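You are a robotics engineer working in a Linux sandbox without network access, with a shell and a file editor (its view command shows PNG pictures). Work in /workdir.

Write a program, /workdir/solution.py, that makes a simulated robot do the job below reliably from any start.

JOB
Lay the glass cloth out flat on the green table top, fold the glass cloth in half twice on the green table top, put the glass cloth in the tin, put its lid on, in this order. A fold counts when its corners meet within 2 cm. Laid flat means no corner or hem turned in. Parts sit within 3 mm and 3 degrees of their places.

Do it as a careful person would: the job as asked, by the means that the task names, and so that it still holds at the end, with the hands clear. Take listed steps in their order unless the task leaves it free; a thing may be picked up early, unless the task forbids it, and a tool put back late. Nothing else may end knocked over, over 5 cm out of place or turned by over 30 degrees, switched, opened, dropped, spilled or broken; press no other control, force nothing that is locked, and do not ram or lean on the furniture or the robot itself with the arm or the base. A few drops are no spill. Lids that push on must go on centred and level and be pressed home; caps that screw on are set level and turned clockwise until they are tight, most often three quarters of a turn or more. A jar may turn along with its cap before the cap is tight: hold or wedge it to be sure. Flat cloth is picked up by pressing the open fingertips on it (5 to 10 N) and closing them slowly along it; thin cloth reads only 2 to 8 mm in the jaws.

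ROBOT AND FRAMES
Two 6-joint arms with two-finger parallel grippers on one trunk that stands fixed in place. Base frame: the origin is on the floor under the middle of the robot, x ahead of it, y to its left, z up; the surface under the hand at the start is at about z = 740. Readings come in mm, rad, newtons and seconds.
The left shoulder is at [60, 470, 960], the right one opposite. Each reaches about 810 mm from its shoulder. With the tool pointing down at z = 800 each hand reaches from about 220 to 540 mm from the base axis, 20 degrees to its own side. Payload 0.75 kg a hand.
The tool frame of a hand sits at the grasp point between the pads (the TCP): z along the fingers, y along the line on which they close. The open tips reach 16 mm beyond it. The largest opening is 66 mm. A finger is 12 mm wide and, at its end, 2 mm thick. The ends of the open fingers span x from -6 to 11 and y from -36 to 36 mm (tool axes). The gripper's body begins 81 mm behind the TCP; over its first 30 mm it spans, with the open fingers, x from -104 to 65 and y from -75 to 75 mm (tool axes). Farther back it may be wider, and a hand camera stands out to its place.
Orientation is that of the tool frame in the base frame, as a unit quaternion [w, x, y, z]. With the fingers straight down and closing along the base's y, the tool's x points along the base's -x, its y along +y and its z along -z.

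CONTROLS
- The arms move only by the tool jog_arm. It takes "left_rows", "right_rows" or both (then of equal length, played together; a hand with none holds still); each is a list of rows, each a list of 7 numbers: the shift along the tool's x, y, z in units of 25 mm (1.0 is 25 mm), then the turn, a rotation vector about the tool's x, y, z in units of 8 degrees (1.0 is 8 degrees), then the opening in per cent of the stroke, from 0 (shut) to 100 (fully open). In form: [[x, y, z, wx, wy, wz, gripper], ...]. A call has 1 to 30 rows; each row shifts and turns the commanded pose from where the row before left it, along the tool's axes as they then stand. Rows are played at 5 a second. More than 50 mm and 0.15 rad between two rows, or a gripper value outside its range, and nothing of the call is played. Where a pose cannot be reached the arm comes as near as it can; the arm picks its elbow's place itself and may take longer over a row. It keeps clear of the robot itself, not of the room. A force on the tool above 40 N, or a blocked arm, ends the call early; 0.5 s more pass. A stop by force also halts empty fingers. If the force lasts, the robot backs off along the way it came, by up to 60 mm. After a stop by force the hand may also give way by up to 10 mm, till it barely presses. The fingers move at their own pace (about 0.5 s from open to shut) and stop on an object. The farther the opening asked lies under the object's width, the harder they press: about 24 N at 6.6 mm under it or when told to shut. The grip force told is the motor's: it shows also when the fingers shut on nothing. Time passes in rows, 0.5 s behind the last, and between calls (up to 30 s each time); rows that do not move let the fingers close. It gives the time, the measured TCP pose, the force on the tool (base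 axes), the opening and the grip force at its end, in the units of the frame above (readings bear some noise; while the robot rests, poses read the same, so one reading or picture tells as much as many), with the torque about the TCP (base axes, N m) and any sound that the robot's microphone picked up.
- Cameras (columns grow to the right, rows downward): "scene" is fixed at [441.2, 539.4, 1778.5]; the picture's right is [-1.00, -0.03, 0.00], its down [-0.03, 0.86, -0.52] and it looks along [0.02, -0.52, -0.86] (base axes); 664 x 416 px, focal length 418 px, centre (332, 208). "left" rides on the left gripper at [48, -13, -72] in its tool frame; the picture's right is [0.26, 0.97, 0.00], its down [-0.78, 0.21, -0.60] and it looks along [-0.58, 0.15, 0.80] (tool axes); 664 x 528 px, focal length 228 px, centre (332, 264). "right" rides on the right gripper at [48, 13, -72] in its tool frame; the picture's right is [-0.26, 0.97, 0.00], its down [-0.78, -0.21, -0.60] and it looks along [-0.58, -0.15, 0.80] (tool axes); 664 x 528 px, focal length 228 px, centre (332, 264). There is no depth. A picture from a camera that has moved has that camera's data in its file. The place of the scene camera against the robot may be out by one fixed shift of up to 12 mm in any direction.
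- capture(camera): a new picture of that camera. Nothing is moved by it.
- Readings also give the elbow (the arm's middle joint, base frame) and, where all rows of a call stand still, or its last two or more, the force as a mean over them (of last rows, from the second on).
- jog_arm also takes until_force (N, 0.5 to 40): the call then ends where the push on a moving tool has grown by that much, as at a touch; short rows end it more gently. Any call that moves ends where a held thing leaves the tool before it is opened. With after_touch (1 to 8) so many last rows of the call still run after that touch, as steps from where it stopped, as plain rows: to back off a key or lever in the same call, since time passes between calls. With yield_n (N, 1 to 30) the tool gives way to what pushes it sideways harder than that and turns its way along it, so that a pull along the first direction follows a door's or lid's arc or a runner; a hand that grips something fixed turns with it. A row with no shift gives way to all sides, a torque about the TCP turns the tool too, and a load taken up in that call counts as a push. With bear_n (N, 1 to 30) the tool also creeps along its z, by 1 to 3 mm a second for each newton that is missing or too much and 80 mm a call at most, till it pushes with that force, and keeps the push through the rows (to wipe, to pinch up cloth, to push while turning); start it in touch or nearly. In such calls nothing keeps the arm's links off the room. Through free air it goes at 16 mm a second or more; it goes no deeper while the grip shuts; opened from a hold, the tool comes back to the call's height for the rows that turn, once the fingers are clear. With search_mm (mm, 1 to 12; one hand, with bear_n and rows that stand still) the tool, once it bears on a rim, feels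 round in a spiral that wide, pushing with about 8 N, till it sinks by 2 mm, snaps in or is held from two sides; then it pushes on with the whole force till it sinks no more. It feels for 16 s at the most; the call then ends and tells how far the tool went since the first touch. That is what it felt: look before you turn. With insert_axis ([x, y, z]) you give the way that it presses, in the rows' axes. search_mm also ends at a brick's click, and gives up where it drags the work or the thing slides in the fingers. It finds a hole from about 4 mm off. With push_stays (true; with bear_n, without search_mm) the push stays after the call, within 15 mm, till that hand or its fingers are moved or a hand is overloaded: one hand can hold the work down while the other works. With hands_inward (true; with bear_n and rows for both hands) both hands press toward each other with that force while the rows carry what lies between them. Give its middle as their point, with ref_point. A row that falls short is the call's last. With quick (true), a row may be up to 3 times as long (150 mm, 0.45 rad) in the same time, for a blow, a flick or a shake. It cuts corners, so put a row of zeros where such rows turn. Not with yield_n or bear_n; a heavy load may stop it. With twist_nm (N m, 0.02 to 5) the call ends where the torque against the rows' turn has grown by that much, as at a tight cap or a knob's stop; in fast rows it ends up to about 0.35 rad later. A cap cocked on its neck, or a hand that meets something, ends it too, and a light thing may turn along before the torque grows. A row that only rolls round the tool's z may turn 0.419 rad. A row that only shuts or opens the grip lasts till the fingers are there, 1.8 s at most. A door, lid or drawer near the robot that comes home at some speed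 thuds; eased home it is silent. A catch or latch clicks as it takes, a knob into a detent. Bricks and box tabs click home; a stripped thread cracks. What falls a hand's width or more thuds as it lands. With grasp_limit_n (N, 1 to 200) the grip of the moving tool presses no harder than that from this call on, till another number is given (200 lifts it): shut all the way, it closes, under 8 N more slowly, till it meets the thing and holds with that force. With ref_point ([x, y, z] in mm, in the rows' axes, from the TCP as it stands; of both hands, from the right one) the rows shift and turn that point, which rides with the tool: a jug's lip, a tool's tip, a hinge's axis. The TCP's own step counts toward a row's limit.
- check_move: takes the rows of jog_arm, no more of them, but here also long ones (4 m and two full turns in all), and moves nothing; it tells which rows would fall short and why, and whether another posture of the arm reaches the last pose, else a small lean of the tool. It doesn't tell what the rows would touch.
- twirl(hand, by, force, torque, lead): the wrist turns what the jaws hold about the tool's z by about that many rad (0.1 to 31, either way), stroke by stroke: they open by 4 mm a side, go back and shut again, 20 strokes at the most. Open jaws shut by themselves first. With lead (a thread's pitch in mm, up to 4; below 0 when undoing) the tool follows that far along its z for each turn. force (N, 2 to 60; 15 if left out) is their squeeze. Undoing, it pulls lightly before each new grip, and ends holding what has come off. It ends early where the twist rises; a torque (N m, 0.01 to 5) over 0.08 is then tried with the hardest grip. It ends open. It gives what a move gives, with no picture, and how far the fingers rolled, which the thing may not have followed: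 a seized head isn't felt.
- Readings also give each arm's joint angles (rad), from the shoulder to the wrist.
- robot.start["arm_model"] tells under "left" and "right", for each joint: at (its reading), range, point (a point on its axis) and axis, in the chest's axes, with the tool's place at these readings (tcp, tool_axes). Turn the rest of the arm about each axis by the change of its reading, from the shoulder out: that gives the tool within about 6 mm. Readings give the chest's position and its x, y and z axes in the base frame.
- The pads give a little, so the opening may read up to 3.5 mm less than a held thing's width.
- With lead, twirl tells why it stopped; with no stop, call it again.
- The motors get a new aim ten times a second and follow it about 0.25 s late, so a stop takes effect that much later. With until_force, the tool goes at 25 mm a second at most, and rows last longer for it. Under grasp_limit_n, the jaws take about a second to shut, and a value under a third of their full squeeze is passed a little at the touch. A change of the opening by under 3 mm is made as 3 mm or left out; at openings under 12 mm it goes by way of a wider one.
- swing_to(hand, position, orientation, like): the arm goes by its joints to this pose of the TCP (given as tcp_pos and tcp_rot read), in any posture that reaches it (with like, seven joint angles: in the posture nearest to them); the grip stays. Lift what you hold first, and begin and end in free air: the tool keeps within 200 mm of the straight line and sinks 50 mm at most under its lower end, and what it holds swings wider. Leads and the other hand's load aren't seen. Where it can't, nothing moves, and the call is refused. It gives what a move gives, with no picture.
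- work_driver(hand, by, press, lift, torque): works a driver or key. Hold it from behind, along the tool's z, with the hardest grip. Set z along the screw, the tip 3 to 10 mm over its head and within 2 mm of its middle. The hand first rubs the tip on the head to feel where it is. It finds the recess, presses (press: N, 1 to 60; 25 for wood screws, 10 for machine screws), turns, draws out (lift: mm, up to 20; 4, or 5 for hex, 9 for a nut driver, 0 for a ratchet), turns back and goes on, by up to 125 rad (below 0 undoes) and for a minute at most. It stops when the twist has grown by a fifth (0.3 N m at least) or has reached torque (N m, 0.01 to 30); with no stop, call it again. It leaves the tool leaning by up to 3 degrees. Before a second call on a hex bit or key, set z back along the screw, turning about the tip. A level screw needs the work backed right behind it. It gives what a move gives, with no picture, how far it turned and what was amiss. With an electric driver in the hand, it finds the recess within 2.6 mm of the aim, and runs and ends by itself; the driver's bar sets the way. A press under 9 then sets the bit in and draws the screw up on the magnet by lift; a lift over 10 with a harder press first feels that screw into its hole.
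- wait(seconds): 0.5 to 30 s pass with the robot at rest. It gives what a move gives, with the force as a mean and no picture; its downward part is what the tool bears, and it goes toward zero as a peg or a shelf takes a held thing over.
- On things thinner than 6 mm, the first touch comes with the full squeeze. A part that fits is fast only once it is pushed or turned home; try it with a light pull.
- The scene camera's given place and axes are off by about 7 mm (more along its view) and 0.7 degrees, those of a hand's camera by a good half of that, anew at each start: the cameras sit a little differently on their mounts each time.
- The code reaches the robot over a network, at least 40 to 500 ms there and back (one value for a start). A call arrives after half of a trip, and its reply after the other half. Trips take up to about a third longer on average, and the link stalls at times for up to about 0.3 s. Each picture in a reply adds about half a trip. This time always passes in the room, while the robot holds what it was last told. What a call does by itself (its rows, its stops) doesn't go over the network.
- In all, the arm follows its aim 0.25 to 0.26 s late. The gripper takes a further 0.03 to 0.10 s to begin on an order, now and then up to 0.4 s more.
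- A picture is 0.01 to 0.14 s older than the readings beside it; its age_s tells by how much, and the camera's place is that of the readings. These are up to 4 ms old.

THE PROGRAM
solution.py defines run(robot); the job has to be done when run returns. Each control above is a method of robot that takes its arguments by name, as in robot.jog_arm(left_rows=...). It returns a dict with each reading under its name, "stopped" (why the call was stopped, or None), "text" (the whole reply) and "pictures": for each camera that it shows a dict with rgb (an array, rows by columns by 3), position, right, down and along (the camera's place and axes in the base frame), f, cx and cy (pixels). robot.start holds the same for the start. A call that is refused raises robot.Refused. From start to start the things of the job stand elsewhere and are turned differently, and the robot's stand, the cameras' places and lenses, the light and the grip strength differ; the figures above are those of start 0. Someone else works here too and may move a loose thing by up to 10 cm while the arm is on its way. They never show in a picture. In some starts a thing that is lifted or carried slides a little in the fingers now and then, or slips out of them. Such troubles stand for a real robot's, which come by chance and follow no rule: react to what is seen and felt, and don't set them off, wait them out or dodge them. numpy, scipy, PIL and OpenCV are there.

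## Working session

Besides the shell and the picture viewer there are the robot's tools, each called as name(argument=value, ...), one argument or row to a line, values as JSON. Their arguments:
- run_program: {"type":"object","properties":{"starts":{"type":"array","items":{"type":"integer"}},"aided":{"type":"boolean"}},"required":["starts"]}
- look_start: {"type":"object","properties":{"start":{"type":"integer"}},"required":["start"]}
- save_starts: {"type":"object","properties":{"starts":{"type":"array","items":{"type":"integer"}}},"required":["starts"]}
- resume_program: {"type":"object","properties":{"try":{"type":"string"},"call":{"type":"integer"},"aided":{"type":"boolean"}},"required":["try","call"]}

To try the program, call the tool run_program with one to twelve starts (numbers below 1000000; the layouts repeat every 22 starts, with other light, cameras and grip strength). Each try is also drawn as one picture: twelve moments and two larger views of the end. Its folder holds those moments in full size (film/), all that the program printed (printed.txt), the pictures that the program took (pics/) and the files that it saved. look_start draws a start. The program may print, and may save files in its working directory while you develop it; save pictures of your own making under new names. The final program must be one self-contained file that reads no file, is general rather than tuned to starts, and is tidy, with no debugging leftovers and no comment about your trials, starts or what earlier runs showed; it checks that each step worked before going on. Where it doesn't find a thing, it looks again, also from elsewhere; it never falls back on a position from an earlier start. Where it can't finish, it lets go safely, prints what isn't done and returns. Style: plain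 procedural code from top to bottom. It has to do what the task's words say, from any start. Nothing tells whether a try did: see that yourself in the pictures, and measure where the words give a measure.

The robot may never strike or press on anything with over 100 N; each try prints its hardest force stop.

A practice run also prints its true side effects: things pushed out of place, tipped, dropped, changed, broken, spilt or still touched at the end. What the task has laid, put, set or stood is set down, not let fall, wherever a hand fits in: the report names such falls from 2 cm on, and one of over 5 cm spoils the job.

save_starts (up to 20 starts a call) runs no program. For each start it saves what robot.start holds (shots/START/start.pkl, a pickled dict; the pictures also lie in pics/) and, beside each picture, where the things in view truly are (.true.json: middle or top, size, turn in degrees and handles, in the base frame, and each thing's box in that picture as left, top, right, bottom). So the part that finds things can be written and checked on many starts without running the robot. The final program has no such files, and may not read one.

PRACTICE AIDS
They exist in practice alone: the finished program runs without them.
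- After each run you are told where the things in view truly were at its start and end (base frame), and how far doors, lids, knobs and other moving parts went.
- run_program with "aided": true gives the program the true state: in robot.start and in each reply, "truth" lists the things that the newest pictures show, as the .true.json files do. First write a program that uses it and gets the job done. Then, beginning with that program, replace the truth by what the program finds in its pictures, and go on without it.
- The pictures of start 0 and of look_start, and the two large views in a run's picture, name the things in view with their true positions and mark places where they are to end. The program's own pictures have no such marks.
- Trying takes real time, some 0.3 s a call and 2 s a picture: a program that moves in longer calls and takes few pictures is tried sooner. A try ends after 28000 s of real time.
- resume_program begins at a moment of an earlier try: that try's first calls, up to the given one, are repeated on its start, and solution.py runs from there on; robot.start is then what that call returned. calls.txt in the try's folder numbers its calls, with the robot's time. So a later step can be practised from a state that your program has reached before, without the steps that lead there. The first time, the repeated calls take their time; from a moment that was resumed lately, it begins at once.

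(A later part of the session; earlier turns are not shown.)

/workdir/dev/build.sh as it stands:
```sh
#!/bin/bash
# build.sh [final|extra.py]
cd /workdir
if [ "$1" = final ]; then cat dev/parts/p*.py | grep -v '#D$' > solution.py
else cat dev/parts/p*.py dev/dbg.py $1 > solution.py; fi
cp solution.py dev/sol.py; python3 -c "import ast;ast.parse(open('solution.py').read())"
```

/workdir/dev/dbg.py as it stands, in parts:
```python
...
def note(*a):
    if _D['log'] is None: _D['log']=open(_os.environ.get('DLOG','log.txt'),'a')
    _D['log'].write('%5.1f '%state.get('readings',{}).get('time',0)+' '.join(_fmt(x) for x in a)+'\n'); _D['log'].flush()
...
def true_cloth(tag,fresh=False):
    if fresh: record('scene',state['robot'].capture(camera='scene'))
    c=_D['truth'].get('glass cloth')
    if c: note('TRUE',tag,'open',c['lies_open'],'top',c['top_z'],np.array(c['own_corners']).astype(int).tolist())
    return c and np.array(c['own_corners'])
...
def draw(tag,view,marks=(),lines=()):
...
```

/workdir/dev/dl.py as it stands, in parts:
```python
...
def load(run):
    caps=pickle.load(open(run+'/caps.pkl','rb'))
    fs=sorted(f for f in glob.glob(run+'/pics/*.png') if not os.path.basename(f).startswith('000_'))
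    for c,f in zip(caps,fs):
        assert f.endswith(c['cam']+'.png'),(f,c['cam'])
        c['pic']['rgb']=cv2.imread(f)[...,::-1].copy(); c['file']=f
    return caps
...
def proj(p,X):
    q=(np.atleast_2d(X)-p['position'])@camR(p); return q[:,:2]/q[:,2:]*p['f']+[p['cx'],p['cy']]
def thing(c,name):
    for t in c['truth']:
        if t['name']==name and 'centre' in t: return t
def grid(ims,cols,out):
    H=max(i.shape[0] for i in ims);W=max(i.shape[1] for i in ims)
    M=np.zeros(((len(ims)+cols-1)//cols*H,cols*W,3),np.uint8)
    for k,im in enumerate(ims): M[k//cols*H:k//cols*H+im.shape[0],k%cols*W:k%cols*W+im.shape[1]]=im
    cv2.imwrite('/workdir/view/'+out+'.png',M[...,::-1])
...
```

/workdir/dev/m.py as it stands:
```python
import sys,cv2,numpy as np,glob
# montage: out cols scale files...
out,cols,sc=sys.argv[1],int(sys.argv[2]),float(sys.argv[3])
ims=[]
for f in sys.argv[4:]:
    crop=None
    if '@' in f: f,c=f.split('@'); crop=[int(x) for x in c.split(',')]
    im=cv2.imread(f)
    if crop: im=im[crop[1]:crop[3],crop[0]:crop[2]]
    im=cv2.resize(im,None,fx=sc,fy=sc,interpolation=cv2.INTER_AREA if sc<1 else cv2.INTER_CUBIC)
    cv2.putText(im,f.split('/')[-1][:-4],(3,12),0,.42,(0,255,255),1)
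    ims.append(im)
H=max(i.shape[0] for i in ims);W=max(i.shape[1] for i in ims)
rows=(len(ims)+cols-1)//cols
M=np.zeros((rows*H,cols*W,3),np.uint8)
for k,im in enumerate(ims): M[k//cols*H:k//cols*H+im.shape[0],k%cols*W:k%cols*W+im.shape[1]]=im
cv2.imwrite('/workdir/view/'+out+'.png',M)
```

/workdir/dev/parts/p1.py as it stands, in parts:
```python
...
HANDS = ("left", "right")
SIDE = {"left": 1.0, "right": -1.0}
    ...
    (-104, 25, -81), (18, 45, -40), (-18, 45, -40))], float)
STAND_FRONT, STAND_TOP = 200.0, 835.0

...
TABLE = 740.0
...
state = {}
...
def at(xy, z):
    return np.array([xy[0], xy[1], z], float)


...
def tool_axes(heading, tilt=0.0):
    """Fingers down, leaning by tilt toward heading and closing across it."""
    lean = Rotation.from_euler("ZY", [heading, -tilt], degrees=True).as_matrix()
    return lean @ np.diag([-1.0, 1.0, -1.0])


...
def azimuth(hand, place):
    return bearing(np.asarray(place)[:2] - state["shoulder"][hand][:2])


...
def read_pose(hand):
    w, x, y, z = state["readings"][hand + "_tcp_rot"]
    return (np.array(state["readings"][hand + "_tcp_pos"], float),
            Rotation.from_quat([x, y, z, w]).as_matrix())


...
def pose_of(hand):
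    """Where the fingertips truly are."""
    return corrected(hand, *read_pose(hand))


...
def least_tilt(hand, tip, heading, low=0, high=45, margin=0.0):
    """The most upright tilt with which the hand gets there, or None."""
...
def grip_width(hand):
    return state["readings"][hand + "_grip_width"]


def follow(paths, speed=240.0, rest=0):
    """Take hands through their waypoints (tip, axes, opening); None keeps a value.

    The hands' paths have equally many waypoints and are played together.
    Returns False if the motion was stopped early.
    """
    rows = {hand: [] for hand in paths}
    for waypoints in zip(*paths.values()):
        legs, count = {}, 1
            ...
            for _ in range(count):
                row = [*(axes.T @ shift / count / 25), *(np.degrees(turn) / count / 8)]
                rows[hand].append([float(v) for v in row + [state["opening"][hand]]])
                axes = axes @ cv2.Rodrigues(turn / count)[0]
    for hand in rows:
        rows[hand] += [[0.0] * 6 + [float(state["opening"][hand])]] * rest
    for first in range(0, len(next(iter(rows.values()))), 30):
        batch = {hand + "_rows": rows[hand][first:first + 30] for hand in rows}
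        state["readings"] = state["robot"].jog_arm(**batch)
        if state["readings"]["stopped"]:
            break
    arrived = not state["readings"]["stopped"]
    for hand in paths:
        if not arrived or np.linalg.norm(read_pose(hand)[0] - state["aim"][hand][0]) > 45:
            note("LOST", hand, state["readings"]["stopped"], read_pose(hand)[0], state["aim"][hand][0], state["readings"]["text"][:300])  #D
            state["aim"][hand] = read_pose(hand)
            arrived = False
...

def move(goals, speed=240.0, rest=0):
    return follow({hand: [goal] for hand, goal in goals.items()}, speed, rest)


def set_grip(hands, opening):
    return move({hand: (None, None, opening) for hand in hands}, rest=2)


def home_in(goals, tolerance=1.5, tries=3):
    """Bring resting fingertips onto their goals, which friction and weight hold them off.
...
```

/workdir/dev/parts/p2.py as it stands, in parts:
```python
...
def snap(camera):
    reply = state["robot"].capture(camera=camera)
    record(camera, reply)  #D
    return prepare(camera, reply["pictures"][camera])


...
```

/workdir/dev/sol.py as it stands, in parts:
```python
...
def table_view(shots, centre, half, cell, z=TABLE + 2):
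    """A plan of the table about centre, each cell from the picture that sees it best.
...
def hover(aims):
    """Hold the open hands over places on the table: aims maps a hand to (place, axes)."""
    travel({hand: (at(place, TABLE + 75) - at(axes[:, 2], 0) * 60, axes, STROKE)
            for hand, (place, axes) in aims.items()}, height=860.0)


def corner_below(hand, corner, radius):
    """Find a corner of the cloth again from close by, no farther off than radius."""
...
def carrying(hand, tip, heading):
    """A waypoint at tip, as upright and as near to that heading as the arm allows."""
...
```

View /workdir/view/a.png

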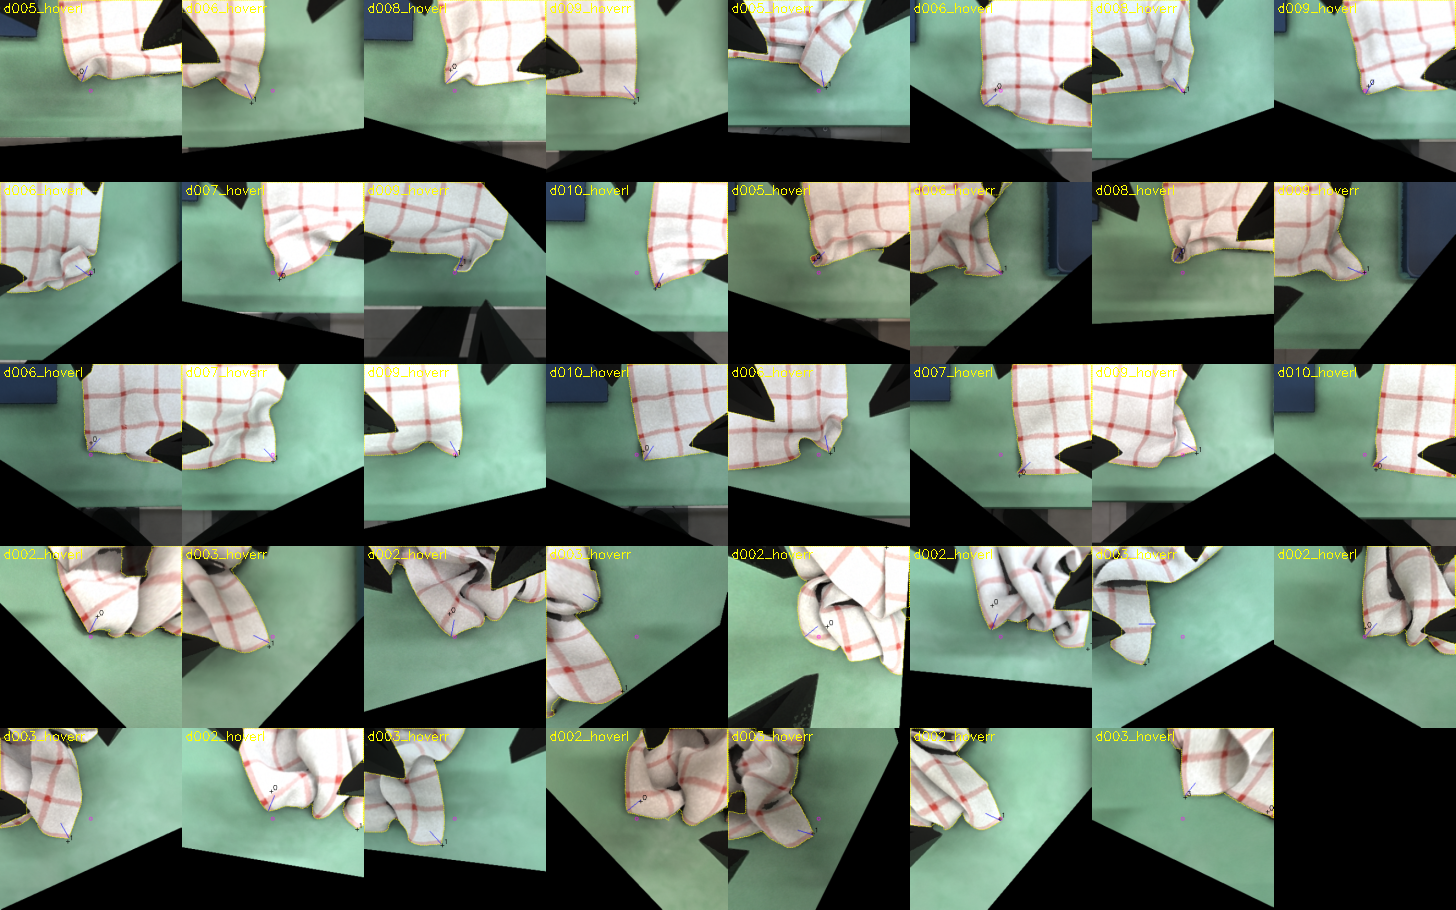

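```bash
cd /workdir; R=runs/008_start13; python3 dev/m.py a 3 1.6 $R/pics/{091_left,101_right,127_right,137_left,051_right,061_right}.png@190,130,470,330; grep -E 'TRUE surv' runs/008_start{13,3,0,7}/log.txt | cut -c1-150; sed -n 115,122p $R/calls.txt | cut -c1-100
```

```text
runs/008_start13/log.txt: 24.7 TRUE survey open 0.21 top 813.0 ((351 -31 741) (344 -169 741) (473 -56 813) (391 36 741))
runs/008_start13/log.txt: 85.3 TRUE survey open 0.92 top 767.0 ((291 121 741) (279 -195 743) (604 -222 741) (603 132 742))
runs/008_start13/log.txt:137.2 TRUE survey open 0.94 top 755.0 ((289 131 741) (289 -207 741) (639 -189 741) (604 165 742))
runs/008_start13/log.txt:185.0 TRUE survey open 0.90 top 763.0 ((327 144 741) (348 -173 741) (695 -157 741) (621 186 742))
runs/008_start13/log.txt:187.3 TRUE survey open 0.90 top 763.0 ((327 144 741) (348 -173 741) (695 -157 741) (621 186 742))
runs/008_start3/log.txt: 24.2 TRUE survey open 0.25 top 803.0 ((389 -28 741) (388 -174 741) (515 -68 741) (428 49 741))
runs/008_start3/log.txt: 64.9 TRUE survey open 0.34 top 794.0 ((335 94 741) (370 -159 742) (517 -58 741) (416 98 744))
runs/008_start3/log.txt: 90.5 TRUE survey open 0.34 top 793.0 ((335 94 741) (366 -161 745) (518 -58 741) (416 98 745))
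runs/008_start3/log.txt:133.4 TRUE survey open 0.96 top 755.0 ((287 169 749) (299 -168 741) (636 -175 741) (629 179 742))
runs/008_start0/log.txt: 25.4 TRUE survey open 0.24 top 806.0 ((417 -138 741) (398 -264 741) (547 -149 771) (539 -61 741))
runs/008_start0/log.txt: 75.4 TRUE survey open 0.90 top 769.0 ((290 74 741) (280 -252 743) (622 -234 752) (588 115 742))
runs/008_start0/log.txt:126.1 TRUE survey open 0.90 top 759.0 ((301 77 741) (282 -249 743) (629 -230 750) (584 120 741))
runs/008_start0/log.txt:163.8 TRUE survey open 0.89 top 771.0 ((292 77 741) (281 -260 749) (628 -225 749) (537 85 741))
runs/008_start7/log.txt: 19.3 TRUE survey open 0.26 top 818.0 ((440 112 741) (407 -23 741) (622 29 759) (642 150 741))
runs/008_start7/log.txt: 52.5 TRUE survey open 0.33 top 813.0 ((411 204 741) (371 64 741) (619 24 755) (648 159 741))
runs/008_start7/log.txt:108.6 TRUE survey open 0.83 top 773.0 ((296 195 741) (288 -127 741) (553 -123 744) (634 191 742))
runs/008_start7/log.txt:157.2 TRUE survey open 0.93 top 759.0 ((291 202 748) (285 -124 741) (628 -145 747) (624 209 742))
115 157.0 s jog_arm
116 157.8 s jog_arm
117 159.0 s jog_arm
118 159.1 s capture
119 165.2 s jog_arm
120 166.9 s jog_arm
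121 169.8 s jog_arm
122 170.6 s jog_arm
```

View /workdir/view/a.png

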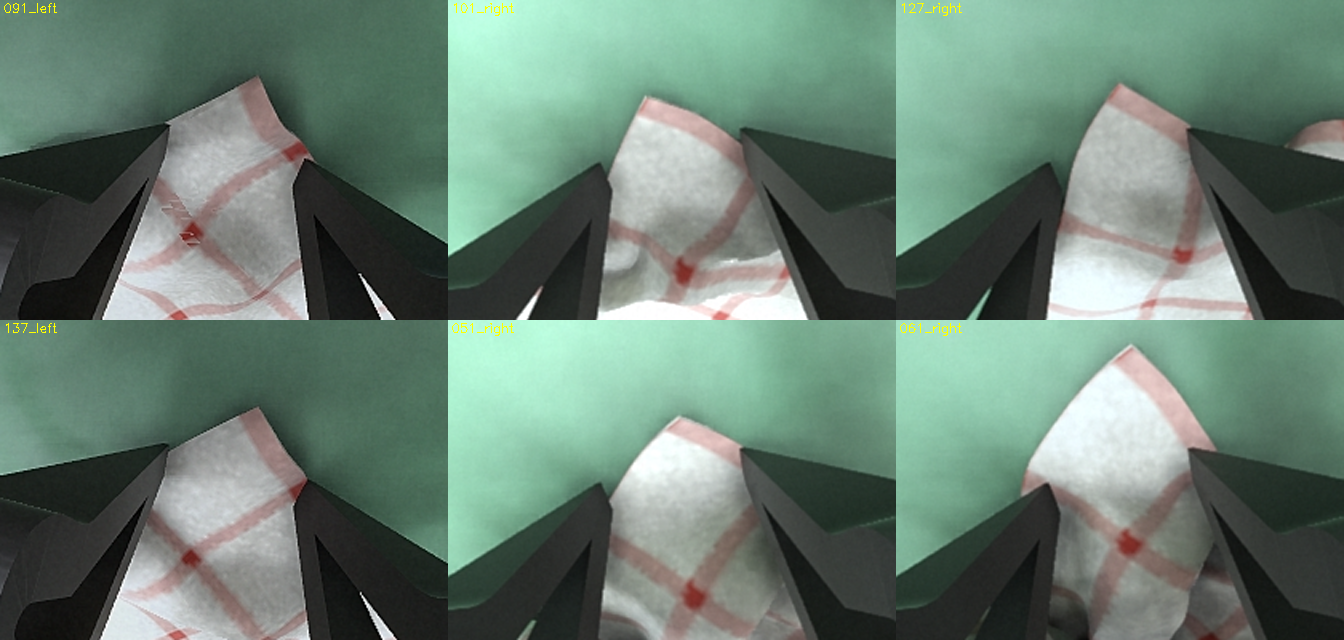

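```bash
cd /workdir; tail -5 runs/008_start3/calls.txt; sed -i 's/STAND_FRONT, STAND_TOP = 200.0, 835.0/STAND_FRONT, STAND_TOP = 163.0, 835.0/' dev/parts/p1.py
python3 - <<'E'
s=open('/workdir/dev/parts/p1.py').read()
s=s.replace('def follow(paths, speed=240.0, rest=0):','def follow(paths, speed=240.0, rest=0, **options):').replace('jog_arm(**batch)','jog_arm(**batch, **options)')
s=s.replace('''def move(goals, speed=240.0, rest=0):
    return follow({hand: [goal] for hand, goal in goals.items()}, speed, rest)''','''def move(goals, speed=240.0, rest=0, **options):
    return follow({hand: [goal] for hand, goal in goals.items()}, speed, rest, **options)''')
open('/workdir/dev/parts/p1.py','w').write(s)
E
cat >> dev/dbg.py <<'E'
def resume(robot,path):
    state.clear(); state.update(_pk.load(open(path,'rb'))); state.update(robot=robot,readings=robot.start,sightings=[])
    state['aim']={h:read_pose(h) for h in HANDS}
    state['opening']={h:(0. if grip_width(h)<14 else min(100.,grip_width(h)/.65)) for h in HANDS}
def variant(name):
    for k in range(999):
        try: _os.makedirs('/workdir/cnt/%s_%d'%(name,k)); note('VARIANT',k); return k
        except FileExistsError: pass
def closeup(tag,hand,place,half=70):
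    draw(tag,table_view([snap(hand)],np.array(place[:2],float),half,0.5))
E
cat > dev/x2.py <<'E'
FLAT_TRIES=3; PRESS_PICS=False
V=[(90,30,13,10,8,10),(0,30,10,13,8,10),(45,30,10,10,8,10),(90,20,9,9,8,10),(90,30,13,10,8,25),(90,44,20,12,8,10)]
def run(robot):
    resume(robot,'/workdir/runs/008_start3/state_end.pkl')
    ridge,op,a,b,force,zr=V[variant('A')]; note(ridge,op,a,b,force,zr)
    oc=true_cloth('begin',True); far={'left':oc[3],'right':oc[2]}; near={'left':oc[0],'right':oc[1]}
    aims={}
    for h in HANDS:
        p=far[h][:2]-[a,SIDE[h]*b]; hd=-SIDE[h]*ridge
        for hd in np.linspace(hd,azimuth(h,p),10):
            t=least_tilt(h,at(p,TABLE),hd,margin=8)
            if t is not None and t<34: break
        aims[h]=(p,tool_axes(hd,t))
    hover(aims); off={}
    for h in HANDS:
        c=corner_below(h,dict(place=far[h][:2],inward=-SIDE[h]*135),30); off[h]=c['place']-far[h][:2]
        aims[h]=(aims[h][0]+off[h],aims[h][1])
    move({h:(at(p,TABLE+10),R,op) for h,(p,R) in aims.items()},speed=150)
    home_in({h:p for h,(p,R) in aims.items()},2.,2)
    move({h:(None,None,None) for h in HANDS},rest=6,bear_n=force); note(state['readings']['text'][-500:])
    note('pressed',{h:pose_of(h)[0]-at(p,TABLE) for h,(p,R) in aims.items()})
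    move({h:(None,None,0) for h in HANDS},rest=1,bear_n=force)
    move({h:(None,None,0) for h in HANDS})
    [snap(h) for h in HANDS]
    for h in HANDS: state['aim'][h]=read_pose(h)
    move({h:(at(pose_of(h)[0],TABLE+40),None,None) for h in HANDS},speed=100); true_cloth('lifted',True)
    P={h:[] for h in HANDS}
    for h in HANDS:
        s=aims[h][0]; e=near[h][:2]+[a,-SIDE[h]*b]+off[h]
        for u,z in((.15,85),(.33,125),(.5,135),(.7,110),(.88,65),(1.02,zr+5)):
            P[h].append(carrying(h,at(s+(e-s)*u,TABLE+z),-SIDE[h]*ridge))
    follow(P,speed=150); true_cloth('held',True)
    set_grip(HANDS,36)
    hover({h:(near[h][:2]+[10,-10*SIDE[h]],tool_axes(-SIDE[h]*45)) for h in HANDS})
    for h in HANDS: closeup('rel'+h[0],h,near[h][:2]+[25,-25*SIDE[h]])
    true_cloth('end',True)
E
dev/build.sh dev/x2.py
```

```text
111 131.1 s jog_arm
112 133.4 s jog_arm
113 133.5 s capture
114 133.7 s capture
115 133.8 s capture
```

resume_program(
  try="008_start3",
  call=112,
  aided=true,
)

```text
start 3: the program ran to its end; ended at 153 s after 21 calls; force stops 2, the hardest at 47 N; side effects: none; picture: runs/009_start3/film.png
truly, at the start (base frame, mm): glass cloth middle [469.0, -72.0, 761.0], its own corners [[389.0, -28.0, 741.0], [388.0, -174.0, 741.0], [515.0, -68.0, 741.0], [428.0, 49.0, 741.0]], 25% lying open; green table top top [570.0, -35.0, 740.0], turned 90.0 degrees; tin top [410.0, -380.0, 744.0], turned -90.0 degrees; tin lid middle [428.0, 221.0, 757.0], turned 176.0 degrees; tin middle [410.0, -380.0, 765.0], turned -90.0 degrees
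truly, at the end (base frame, mm): glass cloth middle [473.0, -1.0, 742.0], its own corners [[291.0, 163.0, 745.0], [318.0, -184.0, 741.0], [653.0, -167.0, 746.0], [626.0, 169.0, 750.0]], 97% lying open; green table top top [570.0, -35.0, 740.0], turned 90.0 degrees; tin top [416.0, -400.0, 744.0], turned -91.0 degrees; tin lid middle [450.0, 326.0, 757.0], turned 179.0 degrees; tin middle [416.0, -400.0, 765.0], turned -91.0 degrees; tube sleeve middle [363.0, 529.0, 775.0], turned -90.0 degrees; tube sleeve middle [411.0, 529.0, 775.0], turned -90.0 degrees; blue sample tube middle [459.0, 529.0, 785.0], turned -90.0 degrees; tube sleeve middle [363.0, 575.0, 775.0], turned -90.0 degrees; yellow sample tube middle [507.0, 529.0, 785.0], turned -90.0 degrees; tube sleeve middle [411.0, 575.0, 775.0], turned -90.0 degrees; centrifuge tube rack middle [435.0, 575.0, 755.0], turned -90.0 degrees
```

resume_program(
  try="008_start3",
  call=112,
  aided=true,
)

```text
start 3: the program ran to its end; ended at 158 s after 20 calls; force stops 0; side effects: none; picture: runs/010_start3/film.png
truly, at the start (base frame, mm): glass cloth middle [469.0, -72.0, 761.0], its own corners [[389.0, -28.0, 741.0], [388.0, -174.0, 741.0], [515.0, -68.0, 741.0], [428.0, 49.0, 741.0]], 25% lying open; green table top top [570.0, -35.0, 740.0], turned 90.0 degrees; tin top [410.0, -380.0, 744.0], turned -90.0 degrees; tin lid middle [428.0, 221.0, 757.0], turned 176.0 degrees; tin middle [410.0, -380.0, 765.0], turned -90.0 degrees
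truly, at the end (base frame, mm): glass cloth middle [346.0, 6.0, 744.0], its own corners [[265.0, 172.0, 741.0], [294.0, -174.0, 741.0], [308.0, -171.0, 751.0], [294.0, 170.0, 745.0]], 45% lying open; green table top top [570.0, -35.0, 740.0], turned 90.0 degrees; tin top [416.0, -400.0, 744.0], turned -91.0 degrees; tin lid middle [450.0, 326.0, 757.0], turned 179.0 degrees; tin middle [416.0, -400.0, 765.0], turned -91.0 degrees; tube sleeve middle [363.0, 529.0, 775.0], turned -90.0 degrees; tube sleeve middle [411.0, 529.0, 775.0], turned -90.0 degrees; blue sample tube middle [459.0, 529.0, 785.0], turned -90.0 degrees; tube sleeve middle [363.0, 575.0, 775.0], turned -90.0 degrees; yellow sample tube middle [507.0, 529.0, 785.0], turned -90.0 degrees; tube sleeve middle [411.0, 575.0, 775.0], turned -90.0 degrees; centrifuge tube rack middle [435.0, 575.0, 755.0], turned -90.0 degrees; red sample tube middle [459.0, 575.0, 785.0], turned -90.0 degrees
```

resume_program(
  try="008_start3",
  call=112,
  aided=true,
)

```text
start 3: the program ran to its end; ended at 152 s after 21 calls; force stops 0; side effects: none; picture: runs/011_start3/film.png
truly, at the start (base frame, mm): glass cloth middle [469.0, -72.0, 761.0], its own corners [[389.0, -28.0, 741.0], [388.0, -174.0, 741.0], [515.0, -68.0, 741.0], [428.0, 49.0, 741.0]], 25% lying open; green table top top [570.0, -35.0, 740.0], turned 90.0 degrees; tin top [410.0, -380.0, 744.0], turned -90.0 degrees; tin lid middle [428.0, 221.0, 757.0], turned 176.0 degrees; tin middle [410.0, -380.0, 765.0], turned -90.0 degrees
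truly, at the end (base frame, mm): glass cloth middle [388.0, 35.0, 744.0], its own corners [[229.0, 153.0, 747.0], [329.0, -175.0, 742.0], [578.0, 11.0, 741.0], [285.0, 174.0, 743.0]], 61% lying open; green table top top [570.0, -35.0, 740.0], turned 90.0 degrees; tin top [416.0, -400.0, 744.0], turned -91.0 degrees; tin lid middle [450.0, 326.0, 757.0], turned 179.0 degrees; tin middle [416.0, -400.0, 765.0], turned -91.0 degrees; tube sleeve middle [363.0, 529.0, 775.0], turned -90.0 degrees; tube sleeve middle [411.0, 529.0, 775.0], turned -90.0 degrees; blue sample tube middle [459.0, 529.0, 785.0], turned -90.0 degrees; tube sleeve middle [363.0, 575.0, 775.0], turned -90.0 degrees; yellow sample tube middle [507.0, 529.0, 785.0], turned -90.0 degrees; tube sleeve middle [411.0, 575.0, 775.0], turned -90.0 degrees; centrifuge tube rack middle [435.0, 575.0, 755.0], turned -90.0 degrees; red sample tube middle [459.0, 575.0, 785.0], turned -90.0 degrees
```

```bash
cd /workdir; ls -d runs/0{09,1}*; for r in runs/009* runs/01*; do stat -c '%w %y' $r/log.txt | cut -c12-19,48-55; done; cut -c1-330 runs/009*/log.txt
```

```text
runs/009_start3
runs/010_start3
runs/011_start3
18:09:5018:10:43
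18:11:2518:12:42
18:13:2318:14:20
133.4 VARIANT 0
133.4 90 30 13 10 8 10
133.4 TRUE begin open 0.96 top 755.0 ((287 169 749) (299 -168 741) (636 -175 741) (629 179 742))
135.8   . l [617.1 196.2 822.3] lag [5.0 -5.2 7.3] hd -84 tl 33 F [0.00 -0.70 1.60] g 65.8 w321
135.8   . r [619.3 -189.6 820.0] lag [3.4 4.6 5.0] hd 76 tl 30 F [-4.3 -1.60 1.00] g 66.1 w321
135.8 corner left [629.0 179.0] place=[630.6 172.9] inward=226.8 index=226 angles=[107.9 101.8 97.5]
135.8 corner right [636.0 -175.0] place=[632.5 -178.5] inward=135.3 index=40 angles=[105.1 98.1 94.1]
137.3   . l [621.0 160.5 753.4] lag [3.4 -2.42 3.4] hd -83 tl 33 F [-10.3 4.1 1.20] g 29.6 w326
137.3   . r [621.1 -166.0 752.5] lag [1.64 2.46 2.48] hd 76 tl 30 F [-8.2 -3.2 1.80] g 29.9 w326
138.2   . l [620.2 160.8 748.8] lag [6.0 -4.5 -1.22] hd -83 tl 33 F [10.7 -2.70 0.50] g 29.6 w328
138.2   . r [621.4 -166.1 749.2] lag [3.6 4.8 -0.78] hd 76 tl 30 F [3.3 1.00 -0.20] g 29.9 w328
139.2   . l [617.0 161.7 749.1] lag [5.4 -5.8 -0.92] hd -83 tl 34 F [9.5 -4.2 0.00] g 29.6 w331
139.2   . r [617.5 -168.0 743.0] lag [1.63 5.3 -7.0] hd 76 tl 30 F [9.4 3.2 -2.40] g 29.9 w331
141.2   . l [624.3 155.8 749.0] lag [12.8 -11.6 -1.03] hd -83 tl 34 F [-9.2 3.5 7.7] g 29.9 w337
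141.2   . r [627.4 -159.1 742.5] lag [11.5 14.2 -7.5] hd 77 tl 31 F [-7.7 -4.2 7.1] g 30.2 w337
141.2 1]
right_mean force: [-5.55, -2.32, 2.75]
right_ft_torque: [0.02, 0.05, 0.05]
right_grip_width: 30.2
right_grip_force: 0.3
right_joint angles: [0.346, 1.126, 0.0, 0.792, 0.602, 0.944, -1.236]
right_elbow: [338.9, -369.9, 1035.0]
left joints allow a turn about the tool's z of: [1.571, -4.363]
right joints allow a turn about the tool's z of: [4.189, -1.745]
chest position: [-0.2, 0.1, 959.8]
chest axes: [[1.0, 0.0, 0.0003], [0.0, 1.0, 0.0], [-0.0003, 0.0, 1.0]]
stops so far: 3, the hardest at 47 N
141.2 pressed left=[6.8 -7.1 9.0] right=[7.9 9.4 2.49]
143.2   . l [625.4 152.6 749.2] lag [13.9 -14.8 -0.80] hd -84 tl 34 F [-9.4 3.0 10.4] g 0.00 w344
143.2   . r [631.4 -153.0 741.8] lag [15.5 20.3 -8.2] hd 77 tl 32 F [-8.5 -3.3 9.6] g 0.00 w344
144.0   . l [625.5 152.5 749.2] lag [14.0 -14.9 -0.80] hd -84 tl 34 F [-7.9 4.8 10.2] g 0.00 w346
144.0   . r [631.5 -152.8 741.9] lag [15.6 20.5 -8.1] hd 77 tl 32 F [-7.7 -3.7 9.9] g 0.00 w346
145.2   . l [617.0 153.8 751.0] lag [-8.5 1.33 -29.0] hd -83 tl 33 F [10.6 -3.5 -4.2] g 0.00 w352
145.2   . r [623.3 -154.8 750.4] lag [-8.2 -2.00 -29.6] hd 76 tl 30 F [8.9 2.10 -2.90] g 0.00 w352
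145.2 TRUE lifted open 0.97 top 753.0 ((288 166 746) (308 -181 741) (652 -167 746) (626 168 750))
149.3   . l [293.6 151.5 749.6] lag [-1.66 -1.24 -5.4] hd -90 tl 1 F [0.80 -1.70 2.00] g 0.00 w357
149.3   . r [300.7 -162.1 751.4] lag [-1.57 -0.70 -3.6] hd 90 tl 1 F [0.40 0.40 1.00] g 0.00 w357
149.3 TRUE held open 0.97 top 753.0 ((288 166 746) (308 -181 741) (652 -167 746) (626 168 750))
150.8   . l [292.7 152.7 747.5] lag [-2.56 -0.06 -7.5] hd -90 tl 1 F [-0.20 0.30 0.70] g 36.0 w362
150.8   . r [299.8 -163.5 749.7] lag [-2.47 -2.12 -5.3] hd 91 tl 1 F [-0.10 -0.50 0.50] g 36.0 w362
153.0   . l [286.4 162.3 797.7] lag [-10.6 3.3 -17.3] hd -46 tl 3 F [-0.60 0.30 -2.90] g 66.1 w367
153.0   . r [300.7 -163.5 799.0] lag [-8.3 -5.5 -16.0] hd 46 tl 2 F [0.10 0.70 -2.20] g 66.1 w367
153.0 TRUE end open 0.97 top 754.0 ((291 163 745) (318 -184 741) (653 -167 746) (626 169 750))
```

```bash
cd /workdir; grep -hE 'pressed|TRUE|VARI' runs/01[01]*/log.txt | cut -c1-140; grep -h -A2 'TRUE lifted' -B2 runs/01[01]*/log.txt | grep ' \. ' | cut -c1-120; python3 dev/m.py a 4 1.0 $(for r in 009 010 011; do ls runs/${r}_start3/d*rel*.png; ls runs/${r}_start3/pics/*[tt].png | grep -v 000_ | sed -n '3,4p' | sed 's/$/@170,60,500,390/'; done)
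```

```text
133.4 VARIANT 1
133.4 TRUE begin open 0.96 top 755.0 ((287 169 749) (299 -168 741) (636 -175 741) (629 179 742))
141.4 pressed left=[11.4 -4.9 5.7] right=[12.2 5.3 1.07]
149.2 TRUE lifted open 0.95 top 762.0 ((290 173 746) (302 -172 741) (637 -148 747) (624 167 741))
153.3 TRUE held open 0.44 top 768.0 ((267 172 742) (294 -174 741) (304 -152 746) (290 166 748))
158.0 TRUE end open 0.45 top 763.0 ((265 172 741) (294 -174 741) (308 -171 751) (294 170 745))
133.4 VARIANT 2
133.4 TRUE begin open 0.96 top 755.0 ((287 169 749) (299 -168 741) (636 -175 741) (629 179 742))
140.8 pressed left=[8.4 -5.2 6.3] right=[7.7 7.6 1.05]
144.5 TRUE lifted open 0.97 top 759.0 ((291 169 746) (303 -174 741) (651 -168 741) (621 164 746))
148.6 TRUE held open 0.61 top 766.0 ((230 155 747) (329 -175 742) (579 10 741) (291 158 748))
151.5 TRUE end open 0.61 top 765.0 ((229 153 747) (329 -175 742) (578 11 741) (285 174 743))
149.2   . l [624.5 155.4 749.7] lag [-9.7 1.45 -30.3] hd -1 tl 20 F [7.6 -7.2 -3.8] g 2.60 w45
149.2   . r [627.8 -151.6 749.2] lag [-9.1 -1.81 -30.8] hd 1 tl 23 F [7.0 7.7 -4.2] g 3.2 w45
153.3   . l [293.8 155.3 753.3] lag [2.79 0.06 -1.70] hd 0 tl 0 F [0.90 -5.4 0.80] g 2.60 w61
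153.3   . r [298.9 -155.7 753.4] lag [2.19 0.73 -1.63] hd -0 tl 0 F [1.30 4.5 1.70] g 3.5 w61
144.5   . l [622.0 160.8 751.7] lag [-6.5 3.5 -28.3] hd -45 tl 17 F [9.8 -5.8 -3.4] g 2.00 w32
144.5   . r [622.5 -160.0 748.5] lag [-8.8 -3.5 -31.5] hd 45 tl 20 F [5.8 2.70 -2.10] g 0.00 w32
148.6   . l [292.5 156.9 750.6] lag [1.49 0.21 -4.4] hd -45 tl 0 F [0.70 -1.00 2.70] g 2.00 w46
148.6   . r [297.8 -160.9 752.8] lag [0.10 -0.01 -2.24] hd 45 tl 0 F [0.50 0.40 1.40] g 0.00 w46
```

View /workdir/view/a.png

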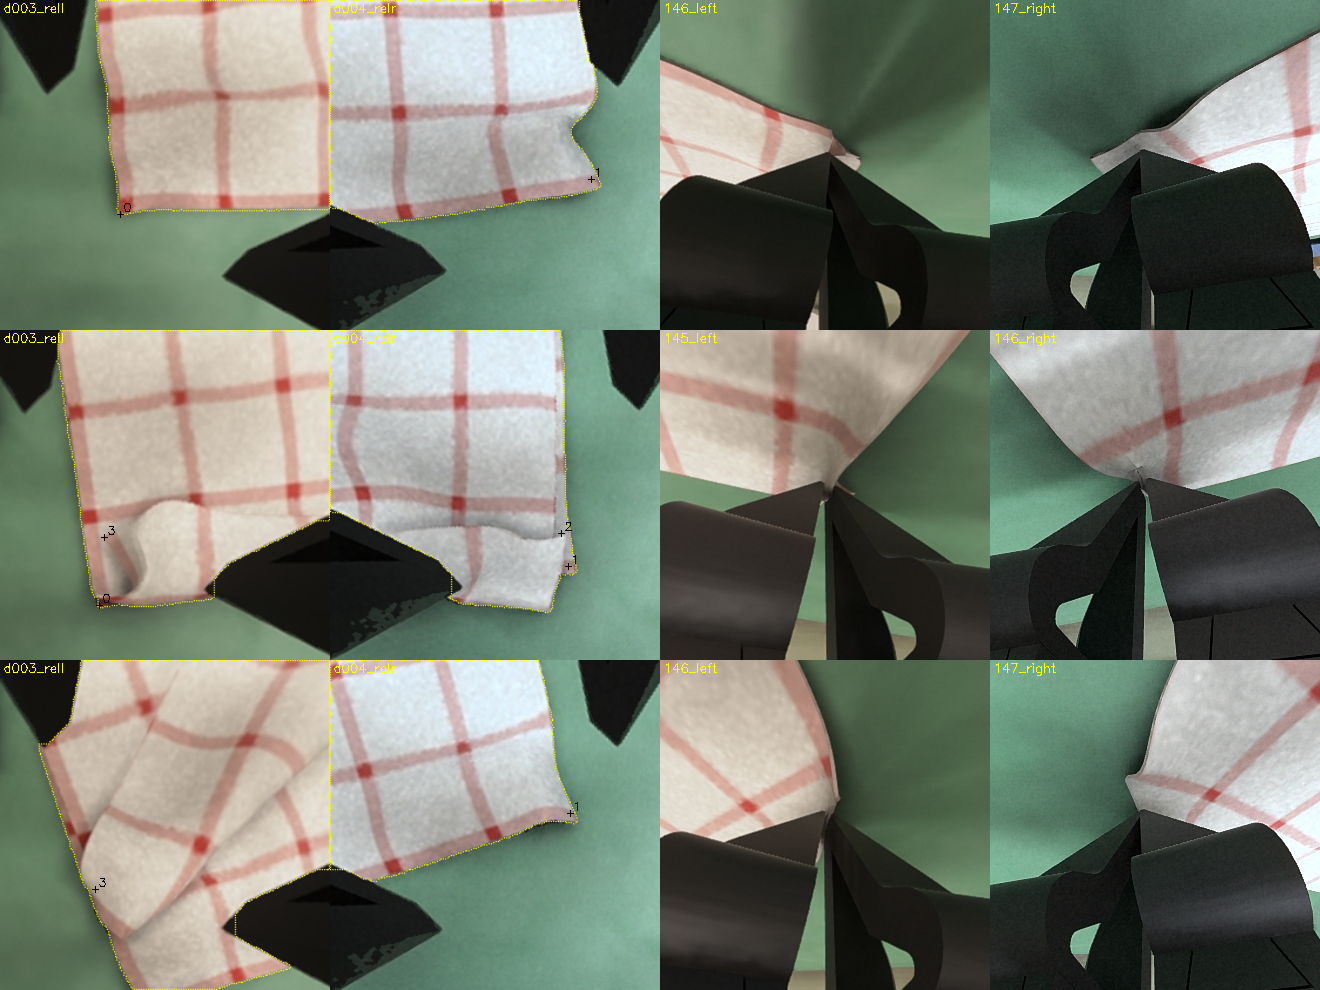

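```bash
cd /workdir; cat > dev/t4.py <<'E'
from off import *
ims=[]
for s in (20,5,2,0):
    C=dl.load(f'/workdir/runs/008_start{s}')
    for c in C:
        t=dl.thing(c,'glass cloth')
        if c['cam']=='scene' and t and t['top_z']>1000:
            u=dl.proj(c['pic'],np.array([690,t['centre'][1],950.]))[0].astype(int); im=np.pad(c['pic']['rgb'],((200,200),(200,200),(0,0)))
            ims.append(cv2.resize(im[u[1]+200-110:u[1]+200+110,u[0]+200-110:u[0]+200+110],(330,330),interpolation=cv2.INTER_CUBIC)); print(s,t['own_corners'])
dl.grid(ims,4,'a')
E
cd dev; python3 t4.py; grep -h span ../runs/008_start{20,5,2,0}/log.txt | awk '{printf "%s:%s/%s ",$1,$4,$5}'
```

```text
20 [[712.0, 152.0, 1099.0], [713.0, -115.0, 1109.0], [694.0, -119.0, 850.0], [740.0, 163.0, 856.0]]
20 [[710.0, 144.0, 1097.0], [708.0, -167.0, 1112.0], [712.0, -181.0, 892.0], [762.0, 106.0, 833.0]]
20 [[710.0, 155.0, 1094.0], [699.0, -155.0, 1118.0], [701.0, -174.0, 853.0], [740.0, 154.0, 831.0]]
5 [[685.0, 174.0, 1094.0], [694.0, -102.0, 1109.0], [704.0, -89.0, 846.0], [707.0, 206.0, 874.0]]
5 [[683.0, 171.0, 1114.0], [690.0, -98.0, 1102.0], [698.0, -104.0, 841.0], [736.0, 204.0, 868.0]]
5 [[696.0, 189.0, 1120.0], [706.0, -118.0, 1107.0], [725.0, -94.0, 827.0], [723.0, 223.0, 870.0]]
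2 [[708.0, 111.0, 1137.0], [690.0, -82.0, 1098.0], [717.0, -126.0, 857.0], [690.0, 156.0, 901.0]]
2 [[710.0, 124.0, 1119.0], [713.0, -118.0, 1098.0], [669.0, -89.0, 850.0], [698.0, 171.0, 879.0]]
2 [[709.0, 129.0, 1119.0], [711.0, -126.0, 1094.0], [707.0, -157.0, 856.0], [749.0, 138.0, 850.0]]
0 [[667.0, 62.0, 1118.0], [670.0, -230.0, 1104.0], [732.0, -230.0, 836.0], [735.0, 93.0, 847.0]]
0 [[669.0, 64.0, 1113.0], [655.0, -237.0, 1116.0], [686.0, -198.0, 809.0], [633.0, 77.0, 875.0]]
0 [[668.0, 66.0, 1117.0], [653.0, -242.0, 1125.0], [734.0, -184.0, 817.0], [710.0, 151.0, 888.0]]
79.1:205.9/9.2 80.2:229.2/9.8 81.3:259.5/3.5 82.3:279.1/7.9 83.4:284.5/16.5 152.3:284.8/11.1 153.4:288.9/20.9 209.1:297.6/7.8 210.2:297.5/21.8 58.6:207.1/5.5 59.4:233.0/3.5 60.3:244.4/16.2 103.1:274.5/13.9 103.9:275.9/26.5 143.6:290.2/2.91 144.3:291.3/15.8 66.4:183.9/5.4 67.5:198.8/14.6 68.5:221.1/16.3 120.1:236.2/7.4 121.1:250.2/17.5 175.3:251.6/9.4 176.4:254.5/30.4 59.3:215.4/2.07 60.0:240.1/1.29 60.9:263.1/2.35 61.7:283.6/5.9 62.4:300.0/3.4 63.2:303.1/14.3 63.9:307.1/24.3 108.2:286.2/5.8 109.0:297.7/8.2 110.0:299.1/20.8 151.7:300.8/7.1 152.5:302.9/18.9 
```

View /workdir/view/a.png

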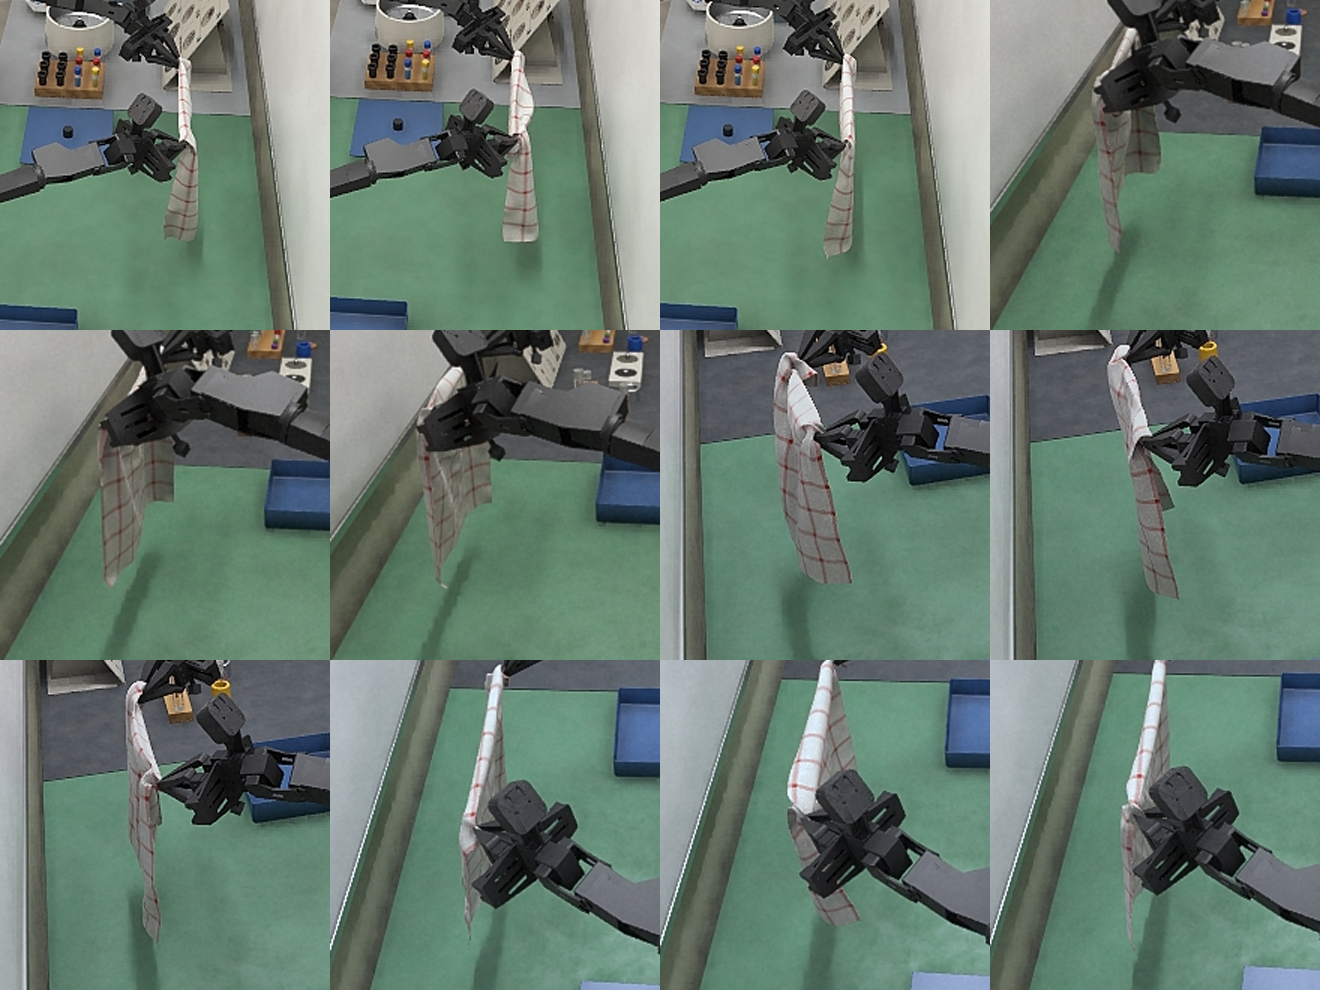

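```bash
cd /workdir; grep -E -B7 -A1 'LOST' runs/008_start3/log.txt | grep -vE '^time|^left|^right' | head -24 | cut -c1-140; echo; awk '$1>=44 && $1<=70' runs/008_start9/log.txt | grep -E ' \. |corner' | cut -c1-110 | tail -12; echo; grep -E 'corner|options' runs/008_start16/log.txt | cut -c1-160 | head -8;  grep -E 'corner|options' runs/008_start18/log.txt | cut -c1-160 | head
```

```text
 32.8   . l [394.7 -42.0 743.1] lag [2.20 -9.8 17.1] hd -47 tl 11 F [-0.20 -0.90 8.4] g 40.0 w72
 32.8 pressed left=[4.4 -6.5 3.1]
 38.9   . l [395.1 -42.1 743.1] lag [2.60 -9.9 17.1] hd -47 tl 11 F [-3.6 3.6 9.9] g 3.8 w109
 40.1   . l [392.8 -38.0 764.4] lag [-2.34 4.1 -10.6] hd -47 tl 8 F [-3.6 4.3 -1.30] g 3.2 w115
 41.5   . l [364.0 36.2 800.6] lag [-1.38 -2.36 -9.4] hd -55 tl 1 F [5.1 -7.3 -1.40] g 3.2 w122
 43.7   . r [399.6 -150.0 827.5] lag [5.1 4.8 12.5] hd 73 tl 1 F [-1.20 0.10 6.7] g 66.1 w131
 43.7 corner right [386.7 -175.4] place=[376.6 -170.9] inward=67.7 index=484 angles=[108.6 95.9 73.4]
 45.0 LOST right None [408.0 -125.5 813.3] [388.9 -144.6 773.1] time: 45.0
--

 45.0   . r [405.0 -129.4 793.4] lag [0.00 0.00 0.00] hd 65 tl 6 F [-1.60 -1.90 24.9] g 40.0 w138
 46.0   . r [385.5 -151.4 785.3] lag [0.52 -0.84 -8.1] hd 64 tl 6 F [4.7 3.7 20.2] g 40.0 w143
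 48.3 LOST right stopped in row 7 (right hand): the force on the tool passed its limit at 45 N (the readings are from after the stop) (hand 
--
 53.6   . r [392.5 -144.1 760.5] lag [2.75 -0.06 6.5] hd 64 tl 1 F [-3.7 -5.2 6.2] g 39.4 w181
 54.4   . r [392.8 -144.0 760.3] lag [5.8 -0.02 6.3] hd 64 tl 1 F [0.00 -3.5 5.2] g 39.4 w185
 55.2   . r [392.7 -143.6 759.3] lag [8.7 0.36 5.3] hd 64 tl 1 F [3.2 -0.20 5.1] g 39.4 w189
 56.4   . r [395.6 -137.0 744.4] lag [13.8 9.1 18.4] hd 64 tl 3 F [-0.30 -2.40 13.8] g 39.4 w195
 56.4 pressed right=[5.9 7.0 4.4]
 58.5   . r [395.4 -137.7 743.0] lag [13.6 8.4 17.0] hd 64 tl 3 F [2.50 -0.10 12.4] g 0.00 w209
 59.7   . r [390.6 -143.3 763.5] lag [-4.8 -5.6 -11.5] hd 64 tl 2 F [-0.50 -0.70 -3.9] g 0.00 w216
 61.2 LOST left stopped in row 4 (left hand): the force on the tool passed its limit at 47 N (the readings are from after the stop) (hand on
--
ri

 53.1   . r [406.7 -235.8 764.7] lag [-5.1 -4.0 -10.3] hd 64 tl 1 F [-1.20 -0.50 -3.5] g 2.90 w123
 55.2   . r [425.8 -335.3 803.8] lag [2.10 2.25 -6.2] hd 21 tl 1 F [4.2 1.20 -2.20] g 2.90 w135
 57.7   . l [357.5 -112.3 823.6] lag [2.41 2.62 8.6] hd -42 tl 39 F [1.10 -0.80 1.70] g 66.0 w151
 57.7 corner left [363.0 -131.2] place=[390.6 -133.9] inward=-39.8 index=329 angles=[101.1 98.9 98.5]
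 59.9   . r [426.7 -334.5 746.7] lag [3.1 2.98 4.7] hd 21 tl 1 F [0.10 0.10 2.00] g 2.90 w166
 61.6   . r [426.4 -334.0 745.8] lag [2.75 3.5 3.8] hd 21 tl 1 F [0.50 1.50 1.80] g 35.8 w175
 63.1   . r [419.8 -337.1 822.0] lag [-3.9 0.44 -8.0] hd 20 tl 1 F [0.30 0.10 -2.90] g 36.0 w180
 66.4   . l [462.2 40.2 1001.5] lag [-0.79 2.98 -0.04] hd -84 tl 24 F [-7.2 5.3 -2.70] g 66.0 w184
 66.4   . r [463.0 -323.7 1004.8] lag [-1.21 -0.28 -1.72] hd 85 tl 21 F [-5.0 -0.80 -1.10] g 66.0 w184
 70.0   . l [461.4 -3.6 988.7] lag [2.60 3.5 6.5] hd -85 tl 33 F [0.60 -1.00 2.80] g 66.0 w193
 70.0   . r [467.4 -408.2 1001.8] lag [3.9 -1.01 -4.7] hd 84 tl 21 F [5.2 -0.30 -0.20] g 66.0 w193
 70.0 ROUND 1 area 0.32 5 corners show

 39.0 ROUND 0 area 0.25 2 corners show
 39.0 options ((-32.9 True [420.4 167.0] [481.9 49.7]) (-5.9 True [439.4 122.4] [481.9 49.7]) (-0.11 False [506.9 291.6] [420.4 167.0]))
 47.5 corner left [420.4 167.0] place=[421.1 171.4] inward=-11.6 index=490 angles=[120.6 112.7 107.5]
 60.8 corner right [481.9 49.7] place=[523.8 97.0] inward=60.5 index=147 angles=[146.8 118.2 151.7]
 69.5 ROUND 1 area 0.32 2 corners show
 69.5 options ((-58.4 True [354.2 238.2] [415.4 72.6]) (-50.6 True [370.6 267.3] [415.4 72.6]) (-4.5 False [473.4 308.7] [354.2 238.2]))
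 78.0 corner left [354.2 238.2] place=[353.4 231.6] inward=-10.2 index=424 angles=[125.2 148.2 118.4]
 93.0 corner right [415.4 72.6] ()
 26.2 ROUND 0 area 0.20 5 corners show
 26.2 options ((-22.9 False [399.1 -149.3] [390.3 -248.3]) (-22.4 False [427.7 -120.9] [390.3 -248.3]) (11.3 False [390.3 -248.3] [502.3 -289.9]))
 31.9 corner right [427.7 -120.9] place=[427.3 -103.8] inward=-51.0 index=371 angles=[150.5 134.0 117.3]
 53.4 ROUND 1 area 0.22 3 corners show
 53.4 options ((-52.2 True [329.5 20.5] [372.6 -78.7]) (-29.3 True [390.8 108.6] [329.5 20.5]) (-2.54 True [390.8 108.6] [372.6 -78.7]))
 57.9 corner right [372.6 -78.7] place=[371.2 -76.6] inward=84.0 index=0 angles=[106.7 104.1 75.2]
 73.0 corner left [329.5 20.5] ()
 81.8 ROUND 2 area 0.26 6 corners show
 81.8 options ((-43.2 True [398.0 76.1] [329.3 -66.4]) (-25.4 True [329.3 -66.4] [384.5 -173.7]) (-23.6 True [329.3 -66.4] [429.2 -197.9]))
 87.3 corner right [329.3 -66.4] place=[326.5 -97.0] inward=27.2 index=461 angles=[92.0 110.4 125.9]
```

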